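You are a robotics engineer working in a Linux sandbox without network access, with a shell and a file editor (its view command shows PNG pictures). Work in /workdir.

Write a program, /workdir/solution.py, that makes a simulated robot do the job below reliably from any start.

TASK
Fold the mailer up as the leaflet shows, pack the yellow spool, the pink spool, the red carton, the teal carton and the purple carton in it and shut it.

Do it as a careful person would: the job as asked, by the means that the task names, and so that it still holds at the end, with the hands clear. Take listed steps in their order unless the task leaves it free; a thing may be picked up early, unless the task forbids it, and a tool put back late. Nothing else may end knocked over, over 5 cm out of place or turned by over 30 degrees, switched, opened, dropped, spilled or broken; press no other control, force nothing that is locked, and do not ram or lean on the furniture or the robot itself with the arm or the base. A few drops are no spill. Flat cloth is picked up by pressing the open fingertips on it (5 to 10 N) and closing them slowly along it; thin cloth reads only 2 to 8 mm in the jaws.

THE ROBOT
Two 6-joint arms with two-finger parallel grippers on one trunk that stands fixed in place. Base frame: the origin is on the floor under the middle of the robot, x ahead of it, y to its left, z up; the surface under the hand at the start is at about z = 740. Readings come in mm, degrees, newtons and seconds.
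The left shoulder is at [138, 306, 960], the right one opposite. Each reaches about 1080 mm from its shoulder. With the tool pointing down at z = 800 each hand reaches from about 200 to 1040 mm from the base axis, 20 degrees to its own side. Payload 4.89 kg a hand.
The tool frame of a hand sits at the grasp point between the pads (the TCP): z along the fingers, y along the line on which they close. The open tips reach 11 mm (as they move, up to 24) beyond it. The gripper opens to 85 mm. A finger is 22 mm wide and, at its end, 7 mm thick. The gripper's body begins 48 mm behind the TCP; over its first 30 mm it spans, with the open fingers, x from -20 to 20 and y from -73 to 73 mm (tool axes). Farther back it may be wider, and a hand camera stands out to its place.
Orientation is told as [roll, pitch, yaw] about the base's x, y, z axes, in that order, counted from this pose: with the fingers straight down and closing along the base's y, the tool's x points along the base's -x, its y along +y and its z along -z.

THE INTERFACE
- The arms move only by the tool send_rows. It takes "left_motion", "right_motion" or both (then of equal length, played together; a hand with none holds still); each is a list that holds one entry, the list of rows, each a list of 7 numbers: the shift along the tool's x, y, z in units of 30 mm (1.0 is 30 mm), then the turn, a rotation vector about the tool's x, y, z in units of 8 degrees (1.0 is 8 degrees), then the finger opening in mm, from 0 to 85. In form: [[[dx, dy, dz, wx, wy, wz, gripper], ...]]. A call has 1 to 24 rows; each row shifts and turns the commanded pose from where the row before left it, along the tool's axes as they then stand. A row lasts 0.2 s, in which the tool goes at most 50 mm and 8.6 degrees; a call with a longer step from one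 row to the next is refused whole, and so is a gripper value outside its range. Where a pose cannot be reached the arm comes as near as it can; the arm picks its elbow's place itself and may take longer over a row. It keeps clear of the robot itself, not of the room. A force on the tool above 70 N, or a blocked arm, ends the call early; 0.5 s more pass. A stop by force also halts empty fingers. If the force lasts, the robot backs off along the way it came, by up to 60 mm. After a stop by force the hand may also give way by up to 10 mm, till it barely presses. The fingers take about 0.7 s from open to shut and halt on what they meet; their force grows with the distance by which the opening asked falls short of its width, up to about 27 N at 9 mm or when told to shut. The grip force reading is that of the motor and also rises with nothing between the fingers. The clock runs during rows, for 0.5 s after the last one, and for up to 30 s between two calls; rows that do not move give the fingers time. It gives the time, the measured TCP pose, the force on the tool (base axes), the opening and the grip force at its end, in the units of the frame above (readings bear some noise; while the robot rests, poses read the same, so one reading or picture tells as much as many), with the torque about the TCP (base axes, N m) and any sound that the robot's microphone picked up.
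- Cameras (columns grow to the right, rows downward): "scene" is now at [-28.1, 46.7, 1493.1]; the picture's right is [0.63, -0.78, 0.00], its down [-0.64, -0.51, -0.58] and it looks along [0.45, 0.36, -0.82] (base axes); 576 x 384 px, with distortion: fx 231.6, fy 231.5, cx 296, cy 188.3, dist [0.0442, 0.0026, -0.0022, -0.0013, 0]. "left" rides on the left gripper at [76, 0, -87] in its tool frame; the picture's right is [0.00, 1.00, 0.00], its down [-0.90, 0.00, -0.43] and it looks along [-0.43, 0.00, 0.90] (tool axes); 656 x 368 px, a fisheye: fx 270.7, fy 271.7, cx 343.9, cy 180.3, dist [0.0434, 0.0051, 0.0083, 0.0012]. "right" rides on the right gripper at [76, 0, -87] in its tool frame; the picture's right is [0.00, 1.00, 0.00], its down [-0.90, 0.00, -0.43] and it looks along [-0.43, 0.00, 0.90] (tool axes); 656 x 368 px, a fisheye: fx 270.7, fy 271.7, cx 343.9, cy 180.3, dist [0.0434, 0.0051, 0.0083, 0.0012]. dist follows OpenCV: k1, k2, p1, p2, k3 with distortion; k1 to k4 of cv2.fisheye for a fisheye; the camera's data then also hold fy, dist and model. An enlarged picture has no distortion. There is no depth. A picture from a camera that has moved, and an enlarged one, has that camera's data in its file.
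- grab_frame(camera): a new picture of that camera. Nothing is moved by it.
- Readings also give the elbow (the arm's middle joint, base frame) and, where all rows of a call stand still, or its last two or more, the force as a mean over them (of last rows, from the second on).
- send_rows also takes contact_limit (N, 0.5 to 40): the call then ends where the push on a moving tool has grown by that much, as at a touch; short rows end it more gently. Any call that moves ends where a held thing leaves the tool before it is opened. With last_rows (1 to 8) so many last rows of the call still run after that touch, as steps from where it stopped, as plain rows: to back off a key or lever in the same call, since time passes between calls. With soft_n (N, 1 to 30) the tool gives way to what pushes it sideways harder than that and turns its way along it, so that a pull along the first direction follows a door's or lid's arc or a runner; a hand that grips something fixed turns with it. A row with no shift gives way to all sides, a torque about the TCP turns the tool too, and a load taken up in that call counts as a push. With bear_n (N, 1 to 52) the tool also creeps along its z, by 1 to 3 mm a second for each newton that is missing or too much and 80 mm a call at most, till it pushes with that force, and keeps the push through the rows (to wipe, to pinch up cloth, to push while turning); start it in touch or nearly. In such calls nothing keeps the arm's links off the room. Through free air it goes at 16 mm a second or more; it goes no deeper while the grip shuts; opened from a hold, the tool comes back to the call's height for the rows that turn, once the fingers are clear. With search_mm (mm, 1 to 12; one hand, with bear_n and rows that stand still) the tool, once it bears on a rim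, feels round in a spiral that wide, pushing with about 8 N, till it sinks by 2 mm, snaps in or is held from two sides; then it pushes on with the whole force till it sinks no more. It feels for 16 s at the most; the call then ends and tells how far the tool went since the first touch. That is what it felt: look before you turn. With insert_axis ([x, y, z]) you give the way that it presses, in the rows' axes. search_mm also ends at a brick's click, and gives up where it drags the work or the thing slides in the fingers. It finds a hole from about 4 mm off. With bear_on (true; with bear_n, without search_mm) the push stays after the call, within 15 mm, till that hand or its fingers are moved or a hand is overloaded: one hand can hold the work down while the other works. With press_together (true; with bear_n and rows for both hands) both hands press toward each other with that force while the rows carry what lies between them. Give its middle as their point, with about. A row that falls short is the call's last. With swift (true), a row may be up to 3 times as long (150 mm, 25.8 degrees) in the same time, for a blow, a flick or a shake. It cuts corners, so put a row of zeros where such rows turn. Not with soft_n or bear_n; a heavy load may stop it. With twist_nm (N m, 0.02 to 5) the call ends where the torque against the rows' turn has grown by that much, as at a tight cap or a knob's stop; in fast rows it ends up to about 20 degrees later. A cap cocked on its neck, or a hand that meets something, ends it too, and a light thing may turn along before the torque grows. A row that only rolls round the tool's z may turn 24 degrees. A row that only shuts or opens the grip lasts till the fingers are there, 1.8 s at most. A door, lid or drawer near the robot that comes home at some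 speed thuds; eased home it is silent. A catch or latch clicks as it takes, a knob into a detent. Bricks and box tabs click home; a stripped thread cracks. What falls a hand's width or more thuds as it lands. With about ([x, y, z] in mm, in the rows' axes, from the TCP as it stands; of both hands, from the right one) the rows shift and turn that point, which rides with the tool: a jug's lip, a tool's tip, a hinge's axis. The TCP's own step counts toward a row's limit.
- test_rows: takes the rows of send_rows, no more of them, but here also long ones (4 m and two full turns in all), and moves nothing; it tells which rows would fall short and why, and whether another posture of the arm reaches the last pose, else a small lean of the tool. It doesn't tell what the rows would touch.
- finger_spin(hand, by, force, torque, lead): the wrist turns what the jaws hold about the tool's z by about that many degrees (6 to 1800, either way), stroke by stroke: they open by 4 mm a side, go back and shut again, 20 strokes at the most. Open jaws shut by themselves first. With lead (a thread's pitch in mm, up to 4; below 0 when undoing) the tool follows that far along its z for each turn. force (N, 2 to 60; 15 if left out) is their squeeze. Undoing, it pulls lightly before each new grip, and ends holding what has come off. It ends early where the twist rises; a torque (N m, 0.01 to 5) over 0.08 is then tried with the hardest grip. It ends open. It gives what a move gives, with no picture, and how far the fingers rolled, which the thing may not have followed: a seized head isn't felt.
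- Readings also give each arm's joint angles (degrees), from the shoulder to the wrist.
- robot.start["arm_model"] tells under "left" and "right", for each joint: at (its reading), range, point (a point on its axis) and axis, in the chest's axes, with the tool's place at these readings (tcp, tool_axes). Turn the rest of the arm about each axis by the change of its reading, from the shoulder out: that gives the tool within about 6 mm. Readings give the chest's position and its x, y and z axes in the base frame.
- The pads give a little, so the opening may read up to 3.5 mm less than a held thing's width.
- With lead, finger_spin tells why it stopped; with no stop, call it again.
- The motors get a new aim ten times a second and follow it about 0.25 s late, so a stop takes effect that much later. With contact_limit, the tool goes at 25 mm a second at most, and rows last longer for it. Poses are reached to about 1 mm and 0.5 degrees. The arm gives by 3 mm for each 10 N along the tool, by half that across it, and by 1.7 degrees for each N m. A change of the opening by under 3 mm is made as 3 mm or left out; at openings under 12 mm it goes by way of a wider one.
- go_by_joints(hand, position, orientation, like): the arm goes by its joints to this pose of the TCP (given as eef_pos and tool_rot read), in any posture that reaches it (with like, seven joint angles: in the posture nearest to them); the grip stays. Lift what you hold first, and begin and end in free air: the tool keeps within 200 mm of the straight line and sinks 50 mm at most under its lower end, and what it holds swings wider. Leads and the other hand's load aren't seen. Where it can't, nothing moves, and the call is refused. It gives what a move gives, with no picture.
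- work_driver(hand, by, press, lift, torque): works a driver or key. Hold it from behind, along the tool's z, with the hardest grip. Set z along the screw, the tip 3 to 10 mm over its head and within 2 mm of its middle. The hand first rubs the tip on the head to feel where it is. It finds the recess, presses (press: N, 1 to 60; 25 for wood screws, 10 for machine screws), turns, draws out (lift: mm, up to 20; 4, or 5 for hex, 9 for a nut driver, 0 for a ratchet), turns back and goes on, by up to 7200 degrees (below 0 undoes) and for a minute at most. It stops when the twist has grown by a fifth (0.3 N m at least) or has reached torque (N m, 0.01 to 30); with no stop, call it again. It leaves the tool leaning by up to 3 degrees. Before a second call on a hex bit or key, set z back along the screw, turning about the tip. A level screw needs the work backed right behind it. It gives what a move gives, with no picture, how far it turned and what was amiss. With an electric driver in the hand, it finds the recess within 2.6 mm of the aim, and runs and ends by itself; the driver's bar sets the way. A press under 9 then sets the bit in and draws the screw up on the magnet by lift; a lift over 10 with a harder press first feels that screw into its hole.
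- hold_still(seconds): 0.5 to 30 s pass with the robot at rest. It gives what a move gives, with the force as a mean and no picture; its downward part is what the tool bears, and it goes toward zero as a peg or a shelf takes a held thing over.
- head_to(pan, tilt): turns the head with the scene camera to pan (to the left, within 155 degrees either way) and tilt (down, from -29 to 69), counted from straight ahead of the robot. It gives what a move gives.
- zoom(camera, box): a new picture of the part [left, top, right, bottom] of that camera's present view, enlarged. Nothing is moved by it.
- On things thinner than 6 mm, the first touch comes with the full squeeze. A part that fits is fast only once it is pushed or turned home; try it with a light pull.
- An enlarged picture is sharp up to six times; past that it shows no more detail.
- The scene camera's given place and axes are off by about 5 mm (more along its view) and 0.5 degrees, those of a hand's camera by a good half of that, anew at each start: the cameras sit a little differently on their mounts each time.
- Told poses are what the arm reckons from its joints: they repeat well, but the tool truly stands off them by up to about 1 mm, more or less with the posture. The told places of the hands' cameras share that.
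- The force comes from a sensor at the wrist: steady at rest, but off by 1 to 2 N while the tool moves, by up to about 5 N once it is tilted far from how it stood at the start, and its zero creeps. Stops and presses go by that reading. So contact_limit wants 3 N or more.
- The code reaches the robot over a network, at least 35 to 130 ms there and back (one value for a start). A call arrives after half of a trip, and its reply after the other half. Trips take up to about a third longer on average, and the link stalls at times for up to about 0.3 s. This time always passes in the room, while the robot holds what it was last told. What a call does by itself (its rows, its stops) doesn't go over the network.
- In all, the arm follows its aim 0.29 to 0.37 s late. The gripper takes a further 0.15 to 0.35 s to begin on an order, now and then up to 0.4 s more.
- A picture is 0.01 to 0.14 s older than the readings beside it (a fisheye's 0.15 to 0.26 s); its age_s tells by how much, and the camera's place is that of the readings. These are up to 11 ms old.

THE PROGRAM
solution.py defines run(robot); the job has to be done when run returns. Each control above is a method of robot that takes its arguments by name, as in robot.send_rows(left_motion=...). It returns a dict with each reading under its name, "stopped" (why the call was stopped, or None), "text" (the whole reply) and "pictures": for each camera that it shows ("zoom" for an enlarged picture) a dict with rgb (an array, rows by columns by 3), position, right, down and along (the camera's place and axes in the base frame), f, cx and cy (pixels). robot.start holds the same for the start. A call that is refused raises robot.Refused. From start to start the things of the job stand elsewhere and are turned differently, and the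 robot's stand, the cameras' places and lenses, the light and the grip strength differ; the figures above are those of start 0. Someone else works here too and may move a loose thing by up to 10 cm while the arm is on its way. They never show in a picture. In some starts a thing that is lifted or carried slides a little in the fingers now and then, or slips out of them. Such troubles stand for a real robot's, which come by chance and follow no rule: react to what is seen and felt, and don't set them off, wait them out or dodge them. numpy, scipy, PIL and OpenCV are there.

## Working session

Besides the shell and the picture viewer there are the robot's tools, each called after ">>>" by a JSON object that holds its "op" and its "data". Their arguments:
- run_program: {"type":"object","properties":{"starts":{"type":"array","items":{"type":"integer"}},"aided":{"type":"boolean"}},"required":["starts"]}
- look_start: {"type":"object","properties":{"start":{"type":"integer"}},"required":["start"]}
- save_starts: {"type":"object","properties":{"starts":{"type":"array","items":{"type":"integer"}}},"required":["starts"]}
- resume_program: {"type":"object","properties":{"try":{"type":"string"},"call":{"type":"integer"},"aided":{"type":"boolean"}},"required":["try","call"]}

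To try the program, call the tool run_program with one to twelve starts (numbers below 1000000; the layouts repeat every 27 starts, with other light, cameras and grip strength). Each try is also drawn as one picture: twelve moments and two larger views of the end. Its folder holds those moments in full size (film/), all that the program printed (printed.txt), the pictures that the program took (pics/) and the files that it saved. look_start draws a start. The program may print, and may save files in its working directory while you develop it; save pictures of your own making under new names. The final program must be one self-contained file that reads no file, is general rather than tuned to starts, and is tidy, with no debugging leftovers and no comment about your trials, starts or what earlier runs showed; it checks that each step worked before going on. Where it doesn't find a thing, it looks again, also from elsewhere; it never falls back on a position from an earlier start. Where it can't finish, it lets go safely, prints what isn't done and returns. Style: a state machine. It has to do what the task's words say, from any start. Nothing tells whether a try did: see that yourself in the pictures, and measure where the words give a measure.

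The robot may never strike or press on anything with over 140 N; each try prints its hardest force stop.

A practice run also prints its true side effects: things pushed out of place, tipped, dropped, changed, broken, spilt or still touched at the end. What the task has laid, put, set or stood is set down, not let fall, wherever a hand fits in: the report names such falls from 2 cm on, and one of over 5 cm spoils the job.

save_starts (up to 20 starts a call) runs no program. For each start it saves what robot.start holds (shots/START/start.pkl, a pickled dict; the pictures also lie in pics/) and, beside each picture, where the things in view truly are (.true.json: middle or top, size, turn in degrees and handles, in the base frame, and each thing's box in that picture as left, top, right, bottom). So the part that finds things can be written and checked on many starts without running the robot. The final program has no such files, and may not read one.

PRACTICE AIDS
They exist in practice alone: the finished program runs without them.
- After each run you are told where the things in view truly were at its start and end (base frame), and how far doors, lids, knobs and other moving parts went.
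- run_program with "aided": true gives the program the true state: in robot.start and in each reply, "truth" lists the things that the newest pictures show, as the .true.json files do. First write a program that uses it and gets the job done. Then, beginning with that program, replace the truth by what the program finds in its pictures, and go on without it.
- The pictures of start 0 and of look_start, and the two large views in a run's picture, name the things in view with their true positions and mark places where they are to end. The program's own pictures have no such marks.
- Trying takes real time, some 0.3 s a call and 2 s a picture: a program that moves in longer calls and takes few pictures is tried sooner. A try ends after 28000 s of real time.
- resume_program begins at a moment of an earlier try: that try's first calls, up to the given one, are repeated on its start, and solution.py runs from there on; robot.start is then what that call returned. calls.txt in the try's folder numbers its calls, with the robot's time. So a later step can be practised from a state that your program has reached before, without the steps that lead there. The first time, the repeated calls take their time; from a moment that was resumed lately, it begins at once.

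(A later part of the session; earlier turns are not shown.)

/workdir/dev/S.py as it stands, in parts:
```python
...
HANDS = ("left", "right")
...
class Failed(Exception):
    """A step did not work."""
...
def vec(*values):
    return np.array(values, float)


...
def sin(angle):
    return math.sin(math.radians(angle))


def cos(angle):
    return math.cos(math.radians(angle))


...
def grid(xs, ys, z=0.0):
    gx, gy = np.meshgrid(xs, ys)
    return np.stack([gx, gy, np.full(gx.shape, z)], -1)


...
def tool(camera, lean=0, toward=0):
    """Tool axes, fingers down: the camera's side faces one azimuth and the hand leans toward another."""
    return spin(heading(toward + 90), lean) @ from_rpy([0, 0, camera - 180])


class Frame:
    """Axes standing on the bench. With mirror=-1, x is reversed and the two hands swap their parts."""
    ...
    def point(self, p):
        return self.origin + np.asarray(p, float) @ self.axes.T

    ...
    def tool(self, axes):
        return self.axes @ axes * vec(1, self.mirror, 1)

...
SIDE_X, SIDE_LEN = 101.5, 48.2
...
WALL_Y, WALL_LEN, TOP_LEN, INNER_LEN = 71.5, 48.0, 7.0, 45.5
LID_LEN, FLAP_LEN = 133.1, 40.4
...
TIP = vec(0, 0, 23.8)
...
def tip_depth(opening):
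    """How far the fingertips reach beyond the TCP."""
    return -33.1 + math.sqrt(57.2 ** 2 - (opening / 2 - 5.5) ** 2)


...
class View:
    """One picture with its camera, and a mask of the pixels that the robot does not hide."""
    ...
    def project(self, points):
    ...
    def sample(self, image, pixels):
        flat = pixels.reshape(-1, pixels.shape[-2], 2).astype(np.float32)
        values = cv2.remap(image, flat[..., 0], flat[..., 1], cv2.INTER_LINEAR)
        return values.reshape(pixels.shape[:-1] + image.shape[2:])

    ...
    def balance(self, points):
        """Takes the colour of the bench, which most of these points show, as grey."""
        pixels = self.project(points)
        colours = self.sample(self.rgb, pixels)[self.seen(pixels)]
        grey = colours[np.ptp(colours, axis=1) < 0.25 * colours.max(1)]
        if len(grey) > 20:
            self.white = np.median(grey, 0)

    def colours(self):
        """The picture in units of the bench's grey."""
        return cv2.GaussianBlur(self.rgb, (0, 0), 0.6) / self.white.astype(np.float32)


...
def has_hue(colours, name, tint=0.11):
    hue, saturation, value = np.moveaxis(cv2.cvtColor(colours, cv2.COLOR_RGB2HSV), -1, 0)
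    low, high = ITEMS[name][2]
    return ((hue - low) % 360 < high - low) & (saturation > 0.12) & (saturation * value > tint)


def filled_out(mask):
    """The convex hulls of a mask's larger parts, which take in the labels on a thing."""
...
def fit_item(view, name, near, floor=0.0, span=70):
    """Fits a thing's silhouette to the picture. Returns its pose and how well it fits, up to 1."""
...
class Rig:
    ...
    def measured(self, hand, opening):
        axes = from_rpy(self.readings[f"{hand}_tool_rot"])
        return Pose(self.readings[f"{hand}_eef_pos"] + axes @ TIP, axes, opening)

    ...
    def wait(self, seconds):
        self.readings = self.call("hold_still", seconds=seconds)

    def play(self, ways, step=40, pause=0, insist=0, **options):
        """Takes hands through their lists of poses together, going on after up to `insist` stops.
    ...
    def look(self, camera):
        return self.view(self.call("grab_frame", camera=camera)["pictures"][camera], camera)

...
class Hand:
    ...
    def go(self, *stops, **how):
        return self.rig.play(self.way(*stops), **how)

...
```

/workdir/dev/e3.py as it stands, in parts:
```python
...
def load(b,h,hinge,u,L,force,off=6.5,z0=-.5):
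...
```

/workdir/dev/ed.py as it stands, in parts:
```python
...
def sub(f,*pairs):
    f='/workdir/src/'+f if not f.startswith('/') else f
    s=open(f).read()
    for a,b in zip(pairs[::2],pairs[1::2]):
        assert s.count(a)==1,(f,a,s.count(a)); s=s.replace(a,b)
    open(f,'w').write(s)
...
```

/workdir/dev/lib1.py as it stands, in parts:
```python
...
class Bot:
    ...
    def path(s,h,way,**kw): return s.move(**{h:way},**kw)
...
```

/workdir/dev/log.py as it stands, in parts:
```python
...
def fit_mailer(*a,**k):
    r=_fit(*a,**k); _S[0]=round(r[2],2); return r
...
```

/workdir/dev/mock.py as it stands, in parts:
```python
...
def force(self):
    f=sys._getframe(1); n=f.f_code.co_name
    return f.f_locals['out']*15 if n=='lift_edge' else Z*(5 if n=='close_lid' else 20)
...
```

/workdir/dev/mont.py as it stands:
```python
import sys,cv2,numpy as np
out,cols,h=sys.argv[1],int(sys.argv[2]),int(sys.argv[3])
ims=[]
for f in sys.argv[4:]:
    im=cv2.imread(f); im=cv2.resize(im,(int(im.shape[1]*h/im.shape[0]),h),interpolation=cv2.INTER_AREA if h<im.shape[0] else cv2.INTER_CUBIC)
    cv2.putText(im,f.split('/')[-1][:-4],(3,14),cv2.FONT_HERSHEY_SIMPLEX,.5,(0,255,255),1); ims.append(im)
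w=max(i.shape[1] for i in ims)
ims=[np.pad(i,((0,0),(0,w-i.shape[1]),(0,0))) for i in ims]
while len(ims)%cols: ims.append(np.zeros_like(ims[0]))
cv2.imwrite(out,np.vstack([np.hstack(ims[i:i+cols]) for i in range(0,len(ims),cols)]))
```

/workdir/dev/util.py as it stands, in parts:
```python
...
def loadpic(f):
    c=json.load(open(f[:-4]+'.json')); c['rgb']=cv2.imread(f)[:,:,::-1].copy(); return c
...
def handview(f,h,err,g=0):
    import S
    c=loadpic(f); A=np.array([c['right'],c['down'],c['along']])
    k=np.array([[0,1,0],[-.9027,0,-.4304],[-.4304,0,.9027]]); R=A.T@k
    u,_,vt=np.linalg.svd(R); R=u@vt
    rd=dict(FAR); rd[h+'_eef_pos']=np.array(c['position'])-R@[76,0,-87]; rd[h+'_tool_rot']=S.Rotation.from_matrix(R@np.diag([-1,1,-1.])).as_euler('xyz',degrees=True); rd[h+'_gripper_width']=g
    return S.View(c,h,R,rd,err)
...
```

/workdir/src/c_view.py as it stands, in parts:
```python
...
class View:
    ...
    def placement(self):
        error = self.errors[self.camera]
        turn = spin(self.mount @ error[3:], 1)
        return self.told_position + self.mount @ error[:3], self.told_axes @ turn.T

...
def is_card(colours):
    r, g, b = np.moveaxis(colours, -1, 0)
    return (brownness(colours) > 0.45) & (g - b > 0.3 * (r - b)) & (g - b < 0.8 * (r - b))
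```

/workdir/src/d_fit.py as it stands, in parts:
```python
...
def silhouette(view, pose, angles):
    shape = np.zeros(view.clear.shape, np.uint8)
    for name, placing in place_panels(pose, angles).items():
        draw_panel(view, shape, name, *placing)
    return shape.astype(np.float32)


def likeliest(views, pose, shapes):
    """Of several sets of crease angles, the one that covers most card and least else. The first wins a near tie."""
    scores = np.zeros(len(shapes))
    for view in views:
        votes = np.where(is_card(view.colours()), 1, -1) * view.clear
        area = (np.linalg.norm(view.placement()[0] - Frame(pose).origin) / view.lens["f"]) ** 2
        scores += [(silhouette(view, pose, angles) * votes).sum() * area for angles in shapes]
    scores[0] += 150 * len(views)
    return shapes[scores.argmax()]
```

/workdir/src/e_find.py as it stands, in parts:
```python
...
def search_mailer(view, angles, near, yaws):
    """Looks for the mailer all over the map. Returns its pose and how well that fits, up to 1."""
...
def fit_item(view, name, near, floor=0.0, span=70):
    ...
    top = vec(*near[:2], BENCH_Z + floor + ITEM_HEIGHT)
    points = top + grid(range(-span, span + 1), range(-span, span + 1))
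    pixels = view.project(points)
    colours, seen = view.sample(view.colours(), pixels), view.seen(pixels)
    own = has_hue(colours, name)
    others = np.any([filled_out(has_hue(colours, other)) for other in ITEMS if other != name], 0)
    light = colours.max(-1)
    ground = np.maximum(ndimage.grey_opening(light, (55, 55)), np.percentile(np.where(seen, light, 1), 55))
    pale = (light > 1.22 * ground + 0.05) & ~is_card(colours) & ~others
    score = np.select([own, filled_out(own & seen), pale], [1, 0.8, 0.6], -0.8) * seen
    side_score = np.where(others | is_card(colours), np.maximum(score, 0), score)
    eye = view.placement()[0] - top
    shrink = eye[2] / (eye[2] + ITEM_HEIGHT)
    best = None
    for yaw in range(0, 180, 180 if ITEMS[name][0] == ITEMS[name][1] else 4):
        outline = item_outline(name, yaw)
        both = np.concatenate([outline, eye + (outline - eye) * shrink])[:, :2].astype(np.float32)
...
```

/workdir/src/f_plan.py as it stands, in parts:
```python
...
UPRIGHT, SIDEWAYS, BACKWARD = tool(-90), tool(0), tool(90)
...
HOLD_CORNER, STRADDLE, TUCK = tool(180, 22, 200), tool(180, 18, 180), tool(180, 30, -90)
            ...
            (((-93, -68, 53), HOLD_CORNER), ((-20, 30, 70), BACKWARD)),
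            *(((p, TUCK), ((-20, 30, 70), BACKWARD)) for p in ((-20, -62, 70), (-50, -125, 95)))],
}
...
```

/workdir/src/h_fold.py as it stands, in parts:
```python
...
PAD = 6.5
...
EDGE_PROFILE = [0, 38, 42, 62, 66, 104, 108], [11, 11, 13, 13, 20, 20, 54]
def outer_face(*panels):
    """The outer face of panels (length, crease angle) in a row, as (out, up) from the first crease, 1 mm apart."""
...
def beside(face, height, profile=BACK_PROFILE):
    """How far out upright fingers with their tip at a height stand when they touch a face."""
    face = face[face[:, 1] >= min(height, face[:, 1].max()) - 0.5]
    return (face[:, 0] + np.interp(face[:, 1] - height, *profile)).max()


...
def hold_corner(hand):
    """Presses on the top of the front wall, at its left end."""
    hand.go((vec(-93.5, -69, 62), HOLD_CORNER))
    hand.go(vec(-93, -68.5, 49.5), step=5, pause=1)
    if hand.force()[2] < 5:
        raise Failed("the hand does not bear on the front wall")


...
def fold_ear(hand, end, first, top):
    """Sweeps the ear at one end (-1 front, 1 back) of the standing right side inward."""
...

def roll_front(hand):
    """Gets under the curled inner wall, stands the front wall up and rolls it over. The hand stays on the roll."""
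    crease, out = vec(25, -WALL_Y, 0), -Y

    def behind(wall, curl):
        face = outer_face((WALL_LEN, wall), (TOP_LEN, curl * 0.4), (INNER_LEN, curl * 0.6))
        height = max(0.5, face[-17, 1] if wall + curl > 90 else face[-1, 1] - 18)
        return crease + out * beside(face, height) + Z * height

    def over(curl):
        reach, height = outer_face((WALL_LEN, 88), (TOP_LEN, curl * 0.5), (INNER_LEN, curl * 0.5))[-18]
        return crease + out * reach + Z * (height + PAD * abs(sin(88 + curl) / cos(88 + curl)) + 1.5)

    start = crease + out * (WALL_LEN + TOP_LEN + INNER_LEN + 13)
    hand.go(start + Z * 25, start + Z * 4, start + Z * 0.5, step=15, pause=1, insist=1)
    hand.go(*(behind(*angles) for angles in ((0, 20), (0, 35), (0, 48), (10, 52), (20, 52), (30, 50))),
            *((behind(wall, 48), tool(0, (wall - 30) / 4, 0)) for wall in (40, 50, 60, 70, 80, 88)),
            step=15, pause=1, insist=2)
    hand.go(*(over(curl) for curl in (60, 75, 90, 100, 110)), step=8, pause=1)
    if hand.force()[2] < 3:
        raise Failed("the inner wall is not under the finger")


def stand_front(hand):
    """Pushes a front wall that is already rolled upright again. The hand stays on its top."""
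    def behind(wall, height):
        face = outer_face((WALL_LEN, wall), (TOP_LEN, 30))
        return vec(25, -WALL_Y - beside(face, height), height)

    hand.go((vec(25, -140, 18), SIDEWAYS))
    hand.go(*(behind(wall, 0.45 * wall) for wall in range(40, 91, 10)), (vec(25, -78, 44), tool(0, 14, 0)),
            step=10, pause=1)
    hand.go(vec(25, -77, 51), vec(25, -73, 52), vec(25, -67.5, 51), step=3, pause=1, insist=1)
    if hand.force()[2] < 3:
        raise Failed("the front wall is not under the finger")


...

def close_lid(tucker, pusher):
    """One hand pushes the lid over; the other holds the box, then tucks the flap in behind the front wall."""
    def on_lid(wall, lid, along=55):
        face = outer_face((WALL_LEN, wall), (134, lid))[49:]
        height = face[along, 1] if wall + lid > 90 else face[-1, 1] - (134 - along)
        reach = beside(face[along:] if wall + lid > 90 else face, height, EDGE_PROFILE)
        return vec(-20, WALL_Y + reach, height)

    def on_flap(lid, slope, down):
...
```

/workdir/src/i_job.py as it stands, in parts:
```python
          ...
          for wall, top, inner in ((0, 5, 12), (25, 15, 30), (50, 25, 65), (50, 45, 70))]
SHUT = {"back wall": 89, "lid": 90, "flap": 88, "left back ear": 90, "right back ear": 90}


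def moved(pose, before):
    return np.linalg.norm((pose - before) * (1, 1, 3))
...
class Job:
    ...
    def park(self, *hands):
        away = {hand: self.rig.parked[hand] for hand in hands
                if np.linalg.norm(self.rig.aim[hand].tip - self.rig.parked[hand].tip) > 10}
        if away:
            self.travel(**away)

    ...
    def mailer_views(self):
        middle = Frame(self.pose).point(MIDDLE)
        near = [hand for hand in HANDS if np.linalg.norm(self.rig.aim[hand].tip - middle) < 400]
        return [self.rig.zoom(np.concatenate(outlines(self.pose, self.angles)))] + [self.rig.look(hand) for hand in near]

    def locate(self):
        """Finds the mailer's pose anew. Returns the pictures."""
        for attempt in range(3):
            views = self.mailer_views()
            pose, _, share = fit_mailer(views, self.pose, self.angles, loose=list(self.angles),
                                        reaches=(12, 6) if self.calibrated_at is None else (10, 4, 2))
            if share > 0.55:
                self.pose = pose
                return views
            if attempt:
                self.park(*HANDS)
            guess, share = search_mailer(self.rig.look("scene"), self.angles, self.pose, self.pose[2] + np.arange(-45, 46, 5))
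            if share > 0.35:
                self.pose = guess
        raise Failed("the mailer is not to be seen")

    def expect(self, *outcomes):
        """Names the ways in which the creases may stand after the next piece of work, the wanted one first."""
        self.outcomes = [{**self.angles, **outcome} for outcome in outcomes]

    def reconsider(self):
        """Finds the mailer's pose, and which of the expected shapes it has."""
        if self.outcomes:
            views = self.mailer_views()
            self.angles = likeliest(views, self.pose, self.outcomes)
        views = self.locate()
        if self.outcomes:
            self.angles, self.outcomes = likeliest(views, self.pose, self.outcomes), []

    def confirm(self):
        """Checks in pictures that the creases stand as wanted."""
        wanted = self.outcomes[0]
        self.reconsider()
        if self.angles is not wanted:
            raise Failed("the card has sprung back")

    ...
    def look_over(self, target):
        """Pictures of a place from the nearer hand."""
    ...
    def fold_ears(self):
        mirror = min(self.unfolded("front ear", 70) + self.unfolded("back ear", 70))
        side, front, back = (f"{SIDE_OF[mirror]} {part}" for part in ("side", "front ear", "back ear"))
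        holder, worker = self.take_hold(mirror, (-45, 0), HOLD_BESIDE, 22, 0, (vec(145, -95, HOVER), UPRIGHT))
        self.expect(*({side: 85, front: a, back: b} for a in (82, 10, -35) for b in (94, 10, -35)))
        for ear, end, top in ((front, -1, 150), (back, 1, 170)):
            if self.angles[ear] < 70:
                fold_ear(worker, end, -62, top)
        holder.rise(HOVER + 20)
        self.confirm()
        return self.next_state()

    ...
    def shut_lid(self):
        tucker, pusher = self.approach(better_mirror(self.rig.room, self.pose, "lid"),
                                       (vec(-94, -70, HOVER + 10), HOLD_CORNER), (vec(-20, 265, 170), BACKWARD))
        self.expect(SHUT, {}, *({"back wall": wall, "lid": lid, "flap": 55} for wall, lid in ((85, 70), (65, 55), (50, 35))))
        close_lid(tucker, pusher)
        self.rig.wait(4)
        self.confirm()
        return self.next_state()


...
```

View /tmp/m1.png

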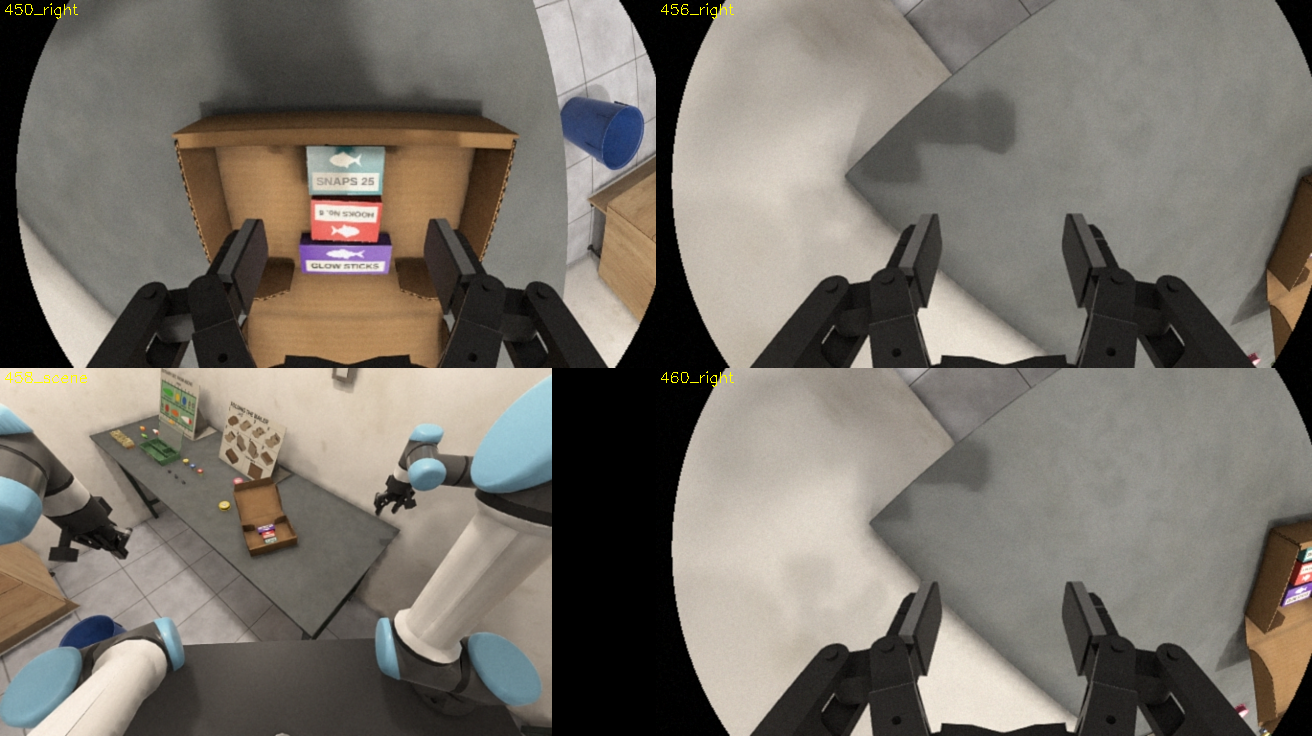

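```bash
cd /workdir && cat dev/util.py; sed -n '/^def find_item/,/^$/p' src/e_find.py; sed -n 5,89p src/c_view.py; python3 -c "
import json;print(json.load(open('runs/054_start110/pics/452_scene.json')))"
```

```text
import json,pickle,numpy as np,cv2
def loadpic(f):
    c=json.load(open(f[:-4]+'.json')); c['rgb']=cv2.imread(f)[:,:,::-1].copy(); return c
FAR={f'{h}_{k}':v for h,s in(('left',1),('right',-1)) for k,v in(('eef_pos',[0,s*1000,900]),('tool_rot',[0,0,0]),('gripper_width',0))}
def handview(f,h,err,g=0):
    import S
    c=loadpic(f); A=np.array([c['right'],c['down'],c['along']])
    k=np.array([[0,1,0],[-.9027,0,-.4304],[-.4304,0,.9027]]); R=A.T@k
    u,_,vt=np.linalg.svd(R); R=u@vt
    rd=dict(FAR); rd[h+'_eef_pos']=np.array(c['position'])-R@[76,0,-87]; rd[h+'_tool_rot']=S.Rotation.from_matrix(R@np.diag([-1,1,-1.])).as_euler('xyz',degrees=True); rd[h+'_gripper_width']=g
    return S.View(c,h,R,rd,err)
def startviews(k):
    import S
    s=pickle.load(open(f'/workdir/shots/{k}/start.pkl','rb')); err={c:np.zeros(6) for c in('scene','left','right')}
    sc=s['pictures']['scene']; out={'scene':S.View(sc,'scene',np.array([sc[a] for a in('right','down','along')]).T,s,err)}
    for h in S.HANDS: out[h]=S.View(s['pictures'][h],h,S.from_rpy(s[h+'_tool_rot']),s,err)
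    return out,s
def survey(k):
    import S,os
    from lay import layout
    f=f'/workdir/dev/cache/{k}.pkl'
    if os.path.exists(f): return pickle.load(open(f,'rb'))
    vs,s=startviews(k); v=vs['scene']; T=layout(k); m=T['mailer']; p=S.vec(*m['centre'][:2],m['yaw'])
    v.balance(S.MAP); p0=S.search_mailer(v,{},(600,0),range(-180,180,5))[0]; v.errors['scene'][:3]=v.mount.T@[*(p-p0)[:2],0]
    for w in vs.values(): w.balance(S.Frame(p).point(S.grid(range(-260,260,10),range(-170,330,10))))
    room=S.Room(*S.find_bench(v,p)); items={n:S.vec(*T[n]['centre'][:2],T[n]['yaw']) for n in S.ITEMS}
    room.learn(list(vs.values()),S.outlines(p,{})+[S.footprint(*i) for i in items.items()])
    room.learn([],[S.vec(*q[:2],0)+np.array([S.heading(a)*130 for a in range(0,360,20)]) for q in items.values() if q[0]<600])
    os.makedirs('/workdir/dev/cache',exist_ok=True); pickle.dump((room,p,items),open(f,'wb')); return room,p,items
def find_item(view, name, allowed):
    """The best match for a thing among the map's allowed cells: its pose and how well it fits."""
    pixels = view.project(MAP + Z * ITEM_HEIGHT)
    own = has_hue(view.sample(view.colours(), pixels), name, 0.08) & view.seen(pixels) & allowed
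    amount = cv2.blur(own.astype(np.float32), (13, 13))
    fits = [(None, 0.0)]
    for _ in range(4):
        index = np.unravel_index(amount.argmax(), amount.shape)
        if amount[index] < 0.04:
            break
        fits.append(fit_item(view, name, MAP[index]))
        cv2.circle(amount, (int(index[1]), int(index[0])), 14, 0, -1)
    return max(fits, key=lambda fit: fit[1])

class View:
    """One picture with its camera, and a mask of the pixels that the robot does not hide."""

    def __init__(self, picture, camera, mount, readings, errors):
        self.camera, self.mount, self.errors, self.lens = camera, mount, errors, picture
        self.rgb = np.asarray(picture["rgb"], np.float32)
        self.told_position = np.array(picture["position"], float)
        self.told_axes = np.array([picture[k] for k in ("right", "down", "along")], float)
        self.white = np.ones(3)
        self.clear = np.ones(self.rgb.shape[:2], np.uint8)
        for hand in HANDS:
            self.hide(hand, readings)

    def placement(self):
        error = self.errors[self.camera]
        turn = spin(self.mount @ error[3:], 1)
        return self.told_position + self.mount @ error[:3], self.told_axes @ turn.T

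    def project(self, points):
        position, axes = self.placement()
        x, y, z = np.moveaxis((points - position) @ axes.T, -1, 0)
        lens, k = self.lens, self.lens.get("dist")
        if lens.get("model") == "fisheye":
            r = np.hypot(x, y) + 1e-9
            t = np.minimum(np.arctan2(r, z), 1.5)
            scale = t * np.polyval([*k[::-1], 1], t * t) / r
            u, v = x * scale, y * scale
        else:
            u, v = np.clip(np.stack([x, y]) / np.maximum(z, 1e-3), -3, 3)
            if k is not None:
                r2 = u * u + v * v
                scale = 1 + r2 * (k[0] + r2 * (k[1] + r2 * k[4]))
                u, v = (u * scale + 2 * k[2] * u * v + k[3] * (r2 + 2 * u * u),
                        v * scale + 2 * k[3] * u * v + k[2] * (r2 + 2 * v * v))
        return np.stack([u * lens["f"] + lens["cx"], v * lens.get("fy", lens["f"]) + lens["cy"]], -1)

    def hide(self, hand, readings):
        tcp, axes = vec(*readings[f"{hand}_eef_pos"]), from_rpy(readings[f"{hand}_tool_rot"])
        opening = float(np.clip(readings[f"{hand}_gripper_width"], 0, 85))
        balls = arm_balls(hand, tcp, axes, opening)[2]
        if hand == self.camera:
            balls = balls[:11]
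            centre = (round(self.lens["cx"]), round(self.lens["cy"]))
            self.clear &= cv2.circle(np.zeros_like(self.clear), centre, round(self.lens["f"] * 1.15), 1, -1)
        position, looking = self.placement()
        ring = np.linspace(0, 2 * np.pi, 12, endpoint=False)[:, None]
        for *centre, radius in balls:
            ray = centre - position
            if ray @ looking[2] > 0.2 * np.linalg.norm(ray):
                a = np.cross(ray, looking[0])
                b = np.cross(ray, a)
                circle = np.cos(ring) * a / np.linalg.norm(a) + np.sin(ring) * b / np.linalg.norm(b)
                outline = self.project(centre + circle * (radius * 1.2 + 2))
                cv2.fillPoly(self.clear, [np.round(outline).astype(np.int32)], 0)

    def sample(self, image, pixels):
        flat = pixels.reshape(-1, pixels.shape[-2], 2).astype(np.float32)
        values = cv2.remap(image, flat[..., 0], flat[..., 1], cv2.INTER_LINEAR)
        return values.reshape(pixels.shape[:-1] + image.shape[2:])

    def seen(self, pixels):
        return self.sample(self.clear.astype(np.float32), pixels) > 0.99

    def balance(self, points):
        """Takes the colour of the bench, which most of these points show, as grey."""
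        pixels = self.project(points)
        colours = self.sample(self.rgb, pixels)[self.seen(pixels)]
        grey = colours[np.ptp(colours, axis=1) < 0.25 * colours.max(1)]
        if len(grey) > 20:
            self.white = np.median(grey, 0)

    def colours(self):
        """The picture in units of the bench's grey."""
        return cv2.GaussianBlur(self.rgb, (0, 0), 0.6) / self.white.astype(np.float32)


def brownness(colours):
    """About 1 on the card, in light or shade, and 0 on the bench."""
    r, b = colours[..., 0], colours[..., 2]
    return (r - b) / (r + b + 0.15) / 0.28


def is_card(colours):
    r, g, b = np.moveaxis(colours, -1, 0)
    return (brownness(colours) > 0.45) & (g - b > 0.3 * (r - b)) & (g - b < 0.8 * (r - b))
{'position': [-10.1, -2.8, 1495.0], 'right': [-0.0374, -0.9993, 0.0], 'down': [-0.801, 0.03, -0.598], 'along': [0.5975, -0.0224, -0.8015], 'f': 227.8, 'cx': 296.0, 'cy': 188.3, 'fy': 227.8, 'dist': [0.0442, 0.0026, -0.0022, -0.0013, 0], 'model': 'radial', 'age_s': 0.044}
```

```bash
cd /workdir && dev/cat && cat > dev/t12.py <<'E'
import sys; sys.path.insert(0,'dev')
import S,util,numpy as np,cv2,pickle
P='runs/054_start110/pics/'
err={c:np.zeros(6) for c in('scene','left','right')}
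v=util.handview(P+'450_right.png','right',err,59)
pts=S.Frame((607,39,-72.4)).point(S.grid(range(-200,200,10),range(-200,-90,10)))
v.balance(pts); print('white',v.white)
near=S.vec(575,29,108)
print(S.fit_item(v,'teal carton',near,3))
top=S.vec(575,29,S.BENCH_Z+3+S.ITEM_HEIGHT); p=top+S.grid(range(-70,71),range(-70,71)); px=v.project(p); c=v.sample(v.colours(),px)
h=cv2.cvtColor(c,cv2.COLOR_RGB2HSV)
own=S.has_hue(c,'teal carton'); own8=S.has_hue(c,'teal carton',0.08)
m=(h[...,0]>150)&(h[...,0]<215)&(h[...,2]>0.8)
print('sat',np.percentile(h[...,1][m],[10,50,90]),'val',np.percentile(h[...,2][m],[10,50,90]),own.sum(),own8.sum(),m.sum())
im=np.hstack([np.clip(c*110,0,255)[...,::-1],np.dstack([own*255]*3),np.dstack([S.filled_out(own)*255]*3)]).astype(np.uint8)
cv2.imwrite('/tmp/m2.png',cv2.resize(im,None,fx=2.5,fy=2.5))
E
python3 dev/t12.py; P=runs/054_start110/pics; python3 dev/mont.py /tmp/m1.png 3 300 /tmp/m2.png $P/452_scene.png $P/453_left.png $P/454_right.png
```

```text
white [117.10156  115.887695 109.39551 ]
(array([575.,  29., 108.]), np.float64(0.43083691596984863))
sat [0.04524863 0.10182542 0.18921176] val [1.12026467 1.5364852  1.85656424] 532 535 1195
```

View /tmp/m1.png

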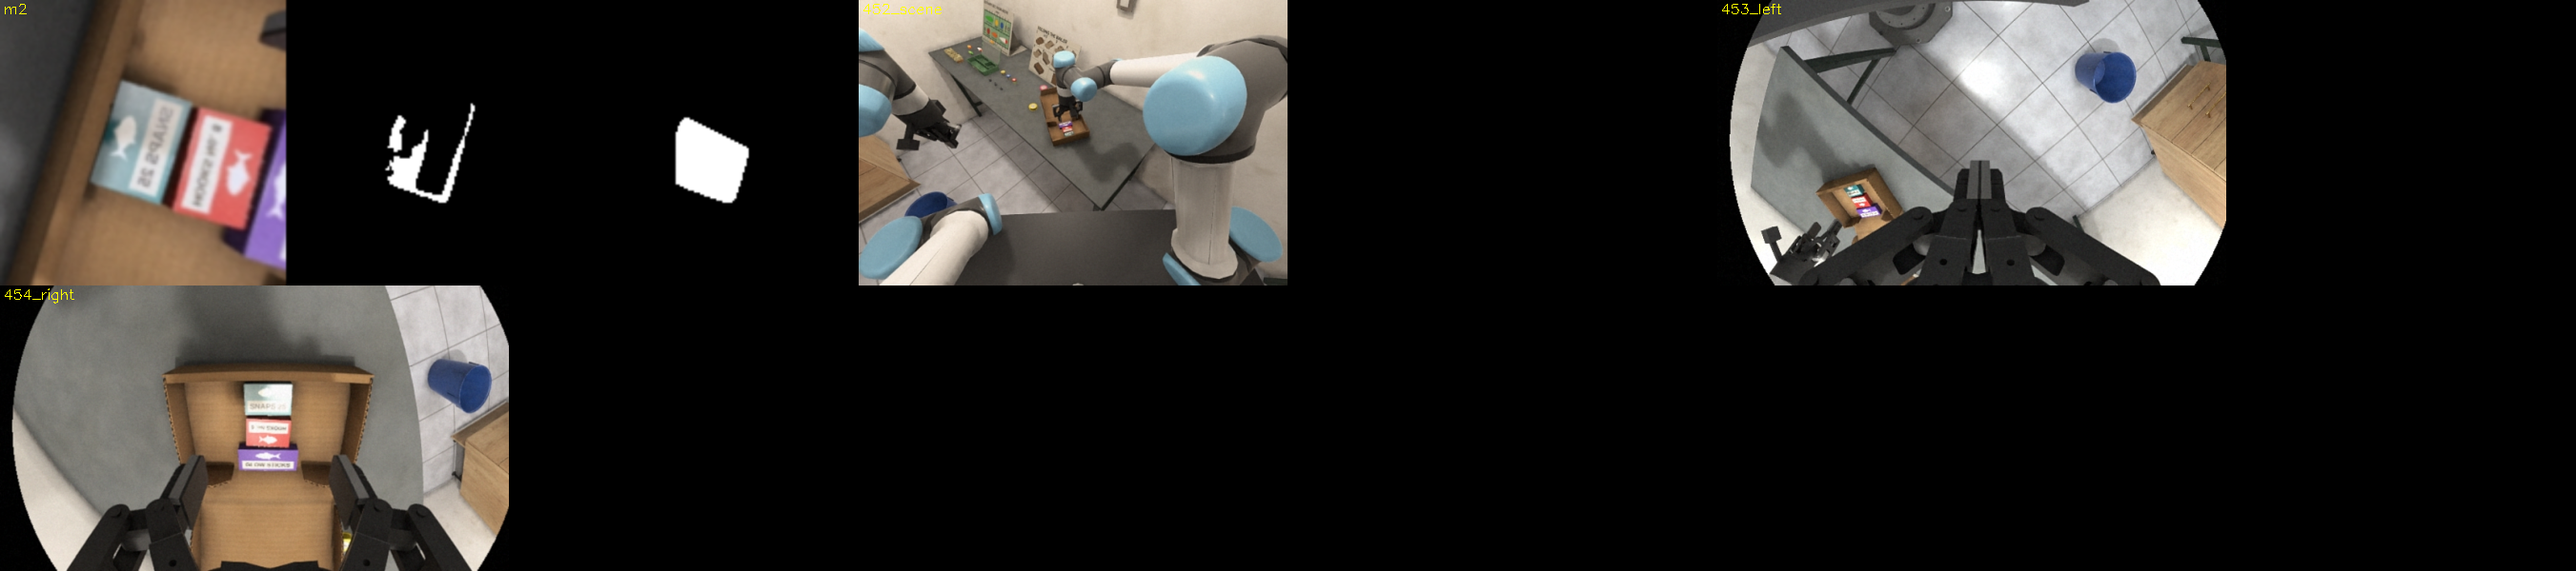

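```bash
cd /workdir && cat > dev/t13.py <<'E'
import sys; sys.path.insert(0,'dev')
import S,util,numpy as np,cv2,pickle
def rd(f,h):
    c=util.loadpic(f); A=np.array([c['right'],c['down'],c['along']])
    k=np.array([[0,1,0],[-.9027,0,-.4304],[-.4304,0,.9027]]); R=A.T@k
    u,_,vt=np.linalg.svd(R); R=u@vt
    return {h+'_eef_pos':np.array(c['position'])-R@[76,0,-87],h+'_tool_rot':S.Rotation.from_matrix(R@np.diag([-1,1,-1.])).as_euler('xyz',degrees=True),h+'_gripper_width':60}
P='runs/054_start110/pics/'; out=[]
for n in (452,458):
    r={**rd(P+f'{n+1}_left.png','left'),**rd(P+f'{n+2}_right.png','right')}
    c=util.loadpic(P+f'{n}_scene.png'); err={k:np.zeros(6) for k in('scene','left','right')}
    v=S.View(c,'scene',np.array([c[a] for a in('right','down','along')]).T,r,err)
    im=c['rgb'][...,::-1].copy(); im[v.clear==0]//=3; out.append(im)
cv2.imwrite('/tmp/m1.png',np.hstack(out))
E
python3 dev/t13.py; sed -n '/^def arm_balls/,/^$/p' src/b_arm.py
```

```text
def arm_balls(hand, tcp, axes, opening):
    """Joint angles, spare reach and the spheres that fill hand and arm."""
    joints, spare, (wrist3, wrist2, wrist1, elbow2, elbow1, top) = solve_arm(hand, tcp, axes)
    own = hand_balls(opening)
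    centres, radii = [tcp[..., None, :] + own[:, :3] @ np.swapaxes(axes, -1, -2)], [own[:, 3]]
    for a, b, places, radius in ((tcp, wrist3, (1, 1.12), 44), (wrist3, wrist2, (0.5, 1, 1.15), 44),
                                 (wrist2, wrist1, (-0.15, 0.5, 1, 1.12), 44),
                                 (wrist1, elbow2, np.linspace(0.12, 1, 7), 50),
                                 (elbow1, top, np.linspace(0, 1, 7), 65)):
        t = np.array(places)[:, None]
        centres.append(a[..., None, :] * (1 - t) + b[..., None, :] * t)
        radii.append(np.full(len(t), radius))
    centres = np.concatenate(centres, -2)
    radii = np.broadcast_to(np.concatenate(radii)[:, None], centres.shape[:-1] + (1,))
    return joints, spare, np.concatenate([centres, radii], -1)
```

View /tmp/m1.png

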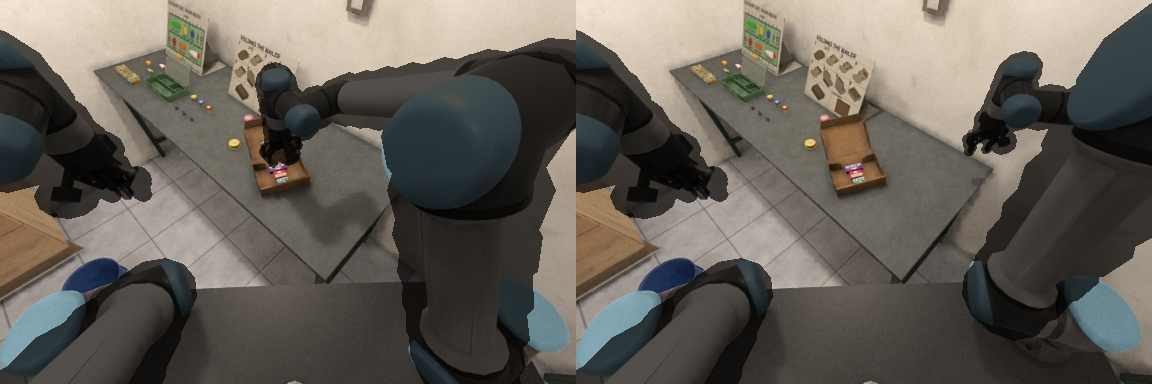

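```bash
cd /workdir && cat dev/ed.py && cat > dev/p1.py <<'E'
import sys; sys.path.insert(0,'dev')
from ed import *
import re
def rep(f,a,b):
    p='src/'+f; s=open(p).read(); assert s.count(a)==1,(f,a[:60],s.count(a)); open(p,'w').write(s.replace(a,b))
def between(f,a,b,new):
    p='src/'+f; s=open(p).read(); i=s.index(a); j=s.index(b,i) if b else len(s); open(p,'w').write(s[:i]+new+s[j:])
rep('c_view.py',"(radius * 1.2 + 2))","(radius * 1.2 + (2 if radius < 60 else 15)))")
rep('e_find.py',"pale = (light > 1.22 * ground + 0.05) & ~is_card(colours) & ~others",
 "pale = (light > (1.15 if floor else 1.22 * ground + 0.05)) & ~is_card(colours) & ~others")
between('d_fit.py','def likeliest',None,'''def by_likeness(views, pose, shapes):
    """Sorts sets of crease angles by how much card and how little else they cover. The first wins a near tie."""
    scores = np.zeros(len(shapes))
    for view in views * (len(shapes) > 1):
        votes = np.where(is_card(view.colours()), 1, -1) * view.clear
        area = (np.linalg.norm(view.placement()[0] - Frame(pose).origin) / view.lens["f"]) ** 2
        scores += [(silhouette(view, pose, angles) * votes).sum() * area for angles in shapes]
    scores[0] += 150 * len(views)
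    return [shapes[index] for index in np.argsort(-scores)]
''')
between('i_job.py','    def locate(self):','    def expect(','''    def locate(self, shapes=None):
        """Finds the mailer's pose anew, taking it to have one of these shapes. Returns the pictures."""
        shapes = shapes or [self.angles]
        for attempt in range(3):
            views = self.mailer_views()
            for angles in by_likeness(views, self.pose, shapes):
                pose, _, share = fit_mailer(views, self.pose, angles, loose=list(angles),
                                            reaches=(12, 6) if self.calibrated_at is None else (10, 4, 2))
                if share > 0.55:
                    self.pose, self.angles = pose, angles
                    return views
            if attempt and not self.held:
                self.park(*HANDS)
            scene, yaws = self.rig.look("scene"), self.pose[2] + np.arange(-45, 46, 5)
            guess, share = max((search_mailer(scene, angles, self.pose, yaws) for angles in shapes), key=lambda fit: fit[1])
            if share > 0.35:
                self.pose = guess
        raise Failed("the mailer is not to be seen")

''')
between('i_job.py','    def reconsider(self):','    def confirm(','''    def reconsider(self):
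        """Finds the mailer's pose, and which of the expected shapes it has."""
        views = self.locate(self.outcomes)
        if self.outcomes:
            if len(views) == 1:
                views += self.look_over(Frame(self.pose).origin)
            self.angles, self.outcomes = by_likeness(views, self.pose, self.outcomes)[0], []

''')
rep('i_job.py','''                fold_ear(worker, end, -62, top)
''','''                fold_ear(worker, end, -62, top)
        stand_side(worker)
''')
rep('i_job.py',"self.expect(*({side: 85, front: a","self.expect(*({side: 88, front: a")
between('i_job.py','        self.expect(SHUT, {}','        self.rig.wait(4)','''        self.expect(SHUT, {}, *AJAR)
        swing_lid(tucker, pusher)
        self.tries["lid"] += 1
        tuck_flap(tucker, pusher, min(2 * self.tries["lid"], 6))
''')
rep('i_job.py','''"right back ear": 90}
''','''"right back ear": 90}
AJAR = [{"back wall": wall, "lid": lid, "flap": flap}
        for wall, lid, flap in ((87, 77, 90), (82, 66, 55), (78, 56, 50), (72, 47, 50), (65, 38, 50), (55, 25, 50))]
''')
rep('h_fold.py','def roll_front(hand):','''def stand_side(hand):
    """Pushes the right side upright again after its ears have been folded."""
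    def at(angle):
        return vec(SIDE_X + beside(outer_face((SIDE_LEN, angle)), 32), 0, 32)

    hand.go((at(60) + Z * 35, UPRIGHT), at(60), at(76))
    hand.go(at(97), step=4, pause=2, contact_limit=5)
    hand.go(at(70), at(70) + Z * 50)


def roll_front(hand):''')
rep('h_fold.py','''vec(25, -73, 52), vec(25, -67.5, 51), step=3, pause=1, insist=1)
    if hand.force()[2] < 3:''','''vec(25, -73, 53), vec(25, -69, 52), step=3, pause=1, insist=1)
    if np.linalg.norm(hand.force()) < 2:''')
between('h_fold.py','def close_lid(',None,'''def swing_lid(holder, pusher):
    """One hand holds the box while the other pushes the lid over from behind and lets it stand ajar."""
    def on_lid(wall, lid, along=55):
        face = outer_face((WALL_LEN, wall), (134, lid))[49:]
        height = face[along, 1] if wall + lid > 90 else face[-1, 1] - (134 - along)
        reach = beside(face[along:] if wall + lid > 90 else face, height, EDGE_PROFILE)
        return vec(-20, WALL_Y + reach, height)

    hold_corner(holder)
    pusher.go((vec(-20, 260, 55), BACKWARD))
    pusher.go(*(on_lid(*place) for place in (
        (28, 0, 98), (35, 0, 98), (45, 0, 96), (55, 0, 93), (65, 3, 88), (75, 6, 82), (83, 8, 76), (90, 8, 70),
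        (90, 18, 65), (90, 28, 62), (90, 36, 58), (90, 43), (90, 50), (90, 57), (90, 64))), step=15, pause=1)
    pusher.go(vec(-20, 60, 100), vec(-20, 110, 115), step=20)


def tuck_flap(tucker, pusher, deeper):
    """One hand sits astride the lid's crease and lowers the lid; the other tucks the flap in behind the front wall."""
    def astride(lid, off=0):
        axes, opening = tool(0, 100.5 - lid, 90), 62
        back_fingertip = vec(-20, WALL_Y + 2, 39)
        middle = back_fingertip - axes[:, 1] * np.sign(axes[1, 1]) * opening / 2
        return middle + axes[:, 2] * (TIP[2] - tip_depth(opening) - off), axes, opening

    def on_flap(lid, slope, down):
        return (vec(-20, WALL_Y - LID_LEN * sin(lid), 49.5 + LID_LEN * cos(lid)) - vec(0, cos(slope), sin(slope)) * down
                + vec(0, -sin(slope), cos(slope)) * 1.5 - TUCK[:, 1] * np.sign(TUCK[1, 1]) * PAD)

    pusher.go(astride(58, 75), astride(58, 30), pause=1)
    pusher.go(astride(58), astride(62), step=8, pause=1, insist=2)
    tip = tucker.tip()
    tucker.go(tip + (-1, 0, 3), tip + (-10, -5, 8), step=8)
    tucker.go(vec(-110, -125, 80), step=20)
    pusher.go(astride(67), insist=1)
    tucker.go((vec(-60, -120, 98), TUCK), vec(-20, -106, 97), on_flap(68, 15, 35), step=25)
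    tucker.go(*(on_flap(68, *place) for place in ((30, 34), (45, 32), (60, 30), (72, 28.5), (85, 27))), step=6, pause=1)
    for way, lid in ((on_flap(72, 88, 27), 73), (on_flap(75, 90, 25), 77), (on_flap(75, 90, 25) - Y * 12, 82)):
        tucker.rig.play({**tucker.way(way + Y * deeper), **pusher.way(astride(lid))}, step=4, pause=2, insist=1)
    tucker.go(vec(-30, -130, 90))
    if pusher.force()[2] < 14:
        pusher.go(astride(86), astride(92), step=4, pause=2, insist=1)
    sunk = pusher.rig.measured(pusher.name, 0).axes[2, 2] < -cos(14) and pusher.force()[2] < 25
    pusher.go(astride(80, 20), astride(70, 75), insist=1)
    if not sunk:
        raise Failed("the flap or a wing catches on a wall")
''')
rep('f_plan.py','''            *(((p, TUCK), ((-20, 30, 70), BACKWARD)) for p in ((-20, -62, 70), (-50, -125, 95)))],''',
'''            (((-93, -68, 53), HOLD_CORNER), ((-20, 97, 111), tool(0, 42, 90))),
            *(((p, TUCK), ((-20, 44, 50), tool(0, 33, 90))) for p in ((-20, -62, 70), (-50, -125, 95)))],''')
E
python3 dev/p1.py && grep -n "likeliest\|close_lid" src/* dev/mock.py dev/log.py; dev/cat && python3 dev/t12.py && cat dev/t9.py | head -30
```

```text
import os
def sub(f,*pairs):
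    f='/workdir/src/'+f if not f.startswith('/') else f
    s=open(f).read()
    for a,b in zip(pairs[::2],pairs[1::2]):
        assert s.count(a)==1,(f,a,s.count(a)); s=s.replace(a,b)
    open(f,'w').write(s)
def cut(f,a,b,new):
    f='/workdir/src/'+f; s=open(f).read(); assert s.count(a)==1,(a,s.count(a)); i=s.index(a); j=s.index(b,i+1) if b else len(s); open(f,'w').write(s[:i]+new+s[j:])
dev/mock.py:41:    return f.f_locals['out']*15 if n=='lift_edge' else Z*(5 if n=='close_lid' else 20)
dev/mock.py:43:Job.locate=lambda s:[None]; Rig.look=lambda s,c:None; S.likeliest=lambda v,p,sh:sh[0]; S.fit_mailer=lambda v,p,a,**k:(p,a,1)
white [117.10156  115.887695 109.39551 ]
(array([575.,  29., 108.]), np.float64(0.5372827053070068))
sat [0.04524863 0.10182542 0.18921176] val [1.12026467 1.5364852  1.85656424] 532 535 1195
from S import *
from util import *
import sys
np.set_printoptions(suppress=True,precision=0,linewidth=200)
for k in range(27):
    room,p,items=survey(k); pl=work_places(room); r=plan_slide(room,pl,p,items,list(POSTURES)); g=r[-1:]
    print(k,p,len(pl[0]),'best',pl[1].max().round(),pl[0][pl[1].argmax()],'goal',g[0],work_ease(room,g,POSTURES).round(),[(n,[posture_ease(room,g,n,m)[0].round().item() for m in(1,-1)]) for n in POSTURES],standing_ease(room,g).round(),flush=True)
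```

```bash
cd /workdir && cat > dev/p1.py <<'E'
import sys; sys.path.insert(0,'dev')
from ed import *
sub('h_fold.py','''    if pusher.force()[2] < 14:
        pusher.go(astride(86), astride(92), step=4, pause=2, insist=1)
    sunk = pusher.rig.measured(pusher.name, 0).axes[2, 2] < -cos(14) and pusher.force()[2] < 25
    pusher.go(astride(80, 20), astride(70, 75), insist=1)
    if not sunk:
''','''    if pusher.force()[2] < 14:
        pusher.go(astride(86), astride(91), step=4, pause=2, insist=1)
    caught = pusher.force()[2] > 14
    pusher.go(astride(80, 20), astride(70, 75), insist=1)
    if caught:
''')
sub('/workdir/dev/mock.py',"n=='close_lid'","n=='tuck_flap'","Job.locate=lambda s:[None]","Job.locate=lambda s,sh=None:[None,None]","S.likeliest=lambda v,p,sh:sh[0]","S.by_likeness=lambda v,p,sh:sh")
E
python3 dev/p1.py; dev/cat; cd dev && timeout 500 python3 t9.py | awk '{print}' | sed -E "s/\('(sides|front|flap|back)', [^)]*\), //g" | cut -c1-170
```

```text
0 [454. 372. -82.] 49 best 8.0 [477. 137. -88.] goal [477. 137. -88.] [8.] [('lid', [-22.0, 14.0])] [73.]
1 [ 646.  -77. -149.] 171 best 19.0 [ 579. -114.  -96.] goal [ 608.  -87. -104.] [11.] [('lid', [14.0, -123.0])] [131.]
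2 [ 673.   45. -137.] 441 best 32.0 [575. -49. -64.] goal [561.  22. -80.] [22.] [('lid', [-42.0, 22.0])] [92.]
3 [ 724.    4. -153.] 284 best 28.0 [575. -69. -64.] goal [ 589.  -83. -104.] [18.] [('lid', [31.0, -105.0])] [115.]
4 [ 756.    4. -139.] 149 best 19.0 [ 581. -119.  -96.] goal [ 581. -119.  -96.] [19.] [('lid', [19.0, -104.0])] [127.]
5 [427. 375. -94.] 49 best 9.0 [482. 135. -88.] goal [482. 135. -88.] [9.] [('lid', [-25.0, 14.0])] [73.]
6 [ 627.   62. -165.] 455 best 31.0 [573. -51. -64.] goal [559.  20. -80.] [24.] [('lid', [-39.0, 25.0])] [94.]
7 [ 592.    5. -106.] 173 best 16.0 [ 546.   -6. -144.] goal [ 526.   -5. -136.] [12.] [('lid', [40.0, -25.0])] [102.]
8 [399. 426. -93.] 38 best 6.0 [487. 177. -88.] goal [487. 177. -88.] [6.] [('lid', [-55.0, 7.0])] [99.]
9 [ 722.  -98. -112.] 163 best 19.0 [ 582. -118.  -96.] goal [ 582. -118.  -96.] [19.] [('lid', [19.0, -105.0])] [127.]
10 [ 621.   28. -140.] 351 best 28.0 [580. -52. -64.] goal [ 580.  -80. -112.] [18.] [('lid', [40.0, -108.0])] [117.]
11 [ 720.   13. -117.] 369 best 27.0 [588. -36. -64.] goal [ 616.  -36. -112.] [14.] [('lid', [14.0, -110.0])] [117.]
12 [587. 353. -54.] 71 best 12.0 [523. 151. -80.] goal [543. 151. -72.] [11.] [('lid', [-119.0, 16.0])] [51.]
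13 [ 704.   -7. -134.] 327 best 28.0 [562. -69. -64.] goal [ 590.  -69. -112.] [20.] [('lid', [44.0, -109.0])] [123.]
14 [426.  31. -87.] 150 best 12.0 [464. -66. -88.] goal [464. -66. -88.] [12.] [('lid', [20.0, 24.0])] [73.]
15 [675.  67.  17.] 523 best 31.0 [579. -35. -64.] goal [565.   7. -56.] [22.] [('lid', [-58.0, 46.0])] [91.]
16 [ 688.  102. -168.] 456 best 32.0 [585. -33. -64.] goal [556. -33. -96.] [22.] [('lid', [22.0, -36.0])] [129.]
17 [ 683.  115. -144.] 511 best 29.0 [563. -18. -72.] goal [ 563.  -18. -112.] [19.] [('lid', [43.0, -57.0])] [130.]
18 [459. 306. -86.] 172 best 15.0 [558.  88. -64.] goal [517. 208. -80.] [9.] [('lid', [-121.0, 12.0])] [120.]
19 [623. 449. 107.] 57 best 8.0 [476. 135. -88.] goal [476. 135. 272.] [8.] [('lid', [-20.0, 14.0])] [73.]
20 [ 681.  124. -132.] 502 best 32.0 [587. -29. -64.] goal [587.  56. -72.] [17.] [('lid', [-94.0, 35.0])] [83.]
21 [ 694.  -53. -128.] 381 best 28.0 [572. -53. -64.] goal [ 614.  -39. -112.] [15.] [('lid', [17.0, -110.0])] [83.]
22 [635. 385.  61.] 47 best 9.0 [483. 134. -88.] goal [483. 134. -88.] [9.] [('lid', [-25.0, 14.0])] [72.]
23 [ 776.   58. -159.] 17 best 16.0 [ 633. -142.  -48.] goal [ 633. -142.  -48.] [16.] [('lid', [-40.0, 16.0])] [54.]
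24 [ 759.   49. -148.] 357 best 28.0 [569. -78. -64.] goal [ 583.  -64. -104.] [27.] [('lid', [30.0, -90.0])] [113.]
25 [ 563.  372. -108.] 84 best 10.0 [530.  71. -56.] goal [470. 111. -96.] [9.] [('lid', [9.0, 8.0])] [84.]
26 [ 693. -156.  151.] 357 best 29.0 [566. -57. -64.] goal [ 566. -114.  264.] [20.] [('lid', [20.0, -89.0])] [91.]
```

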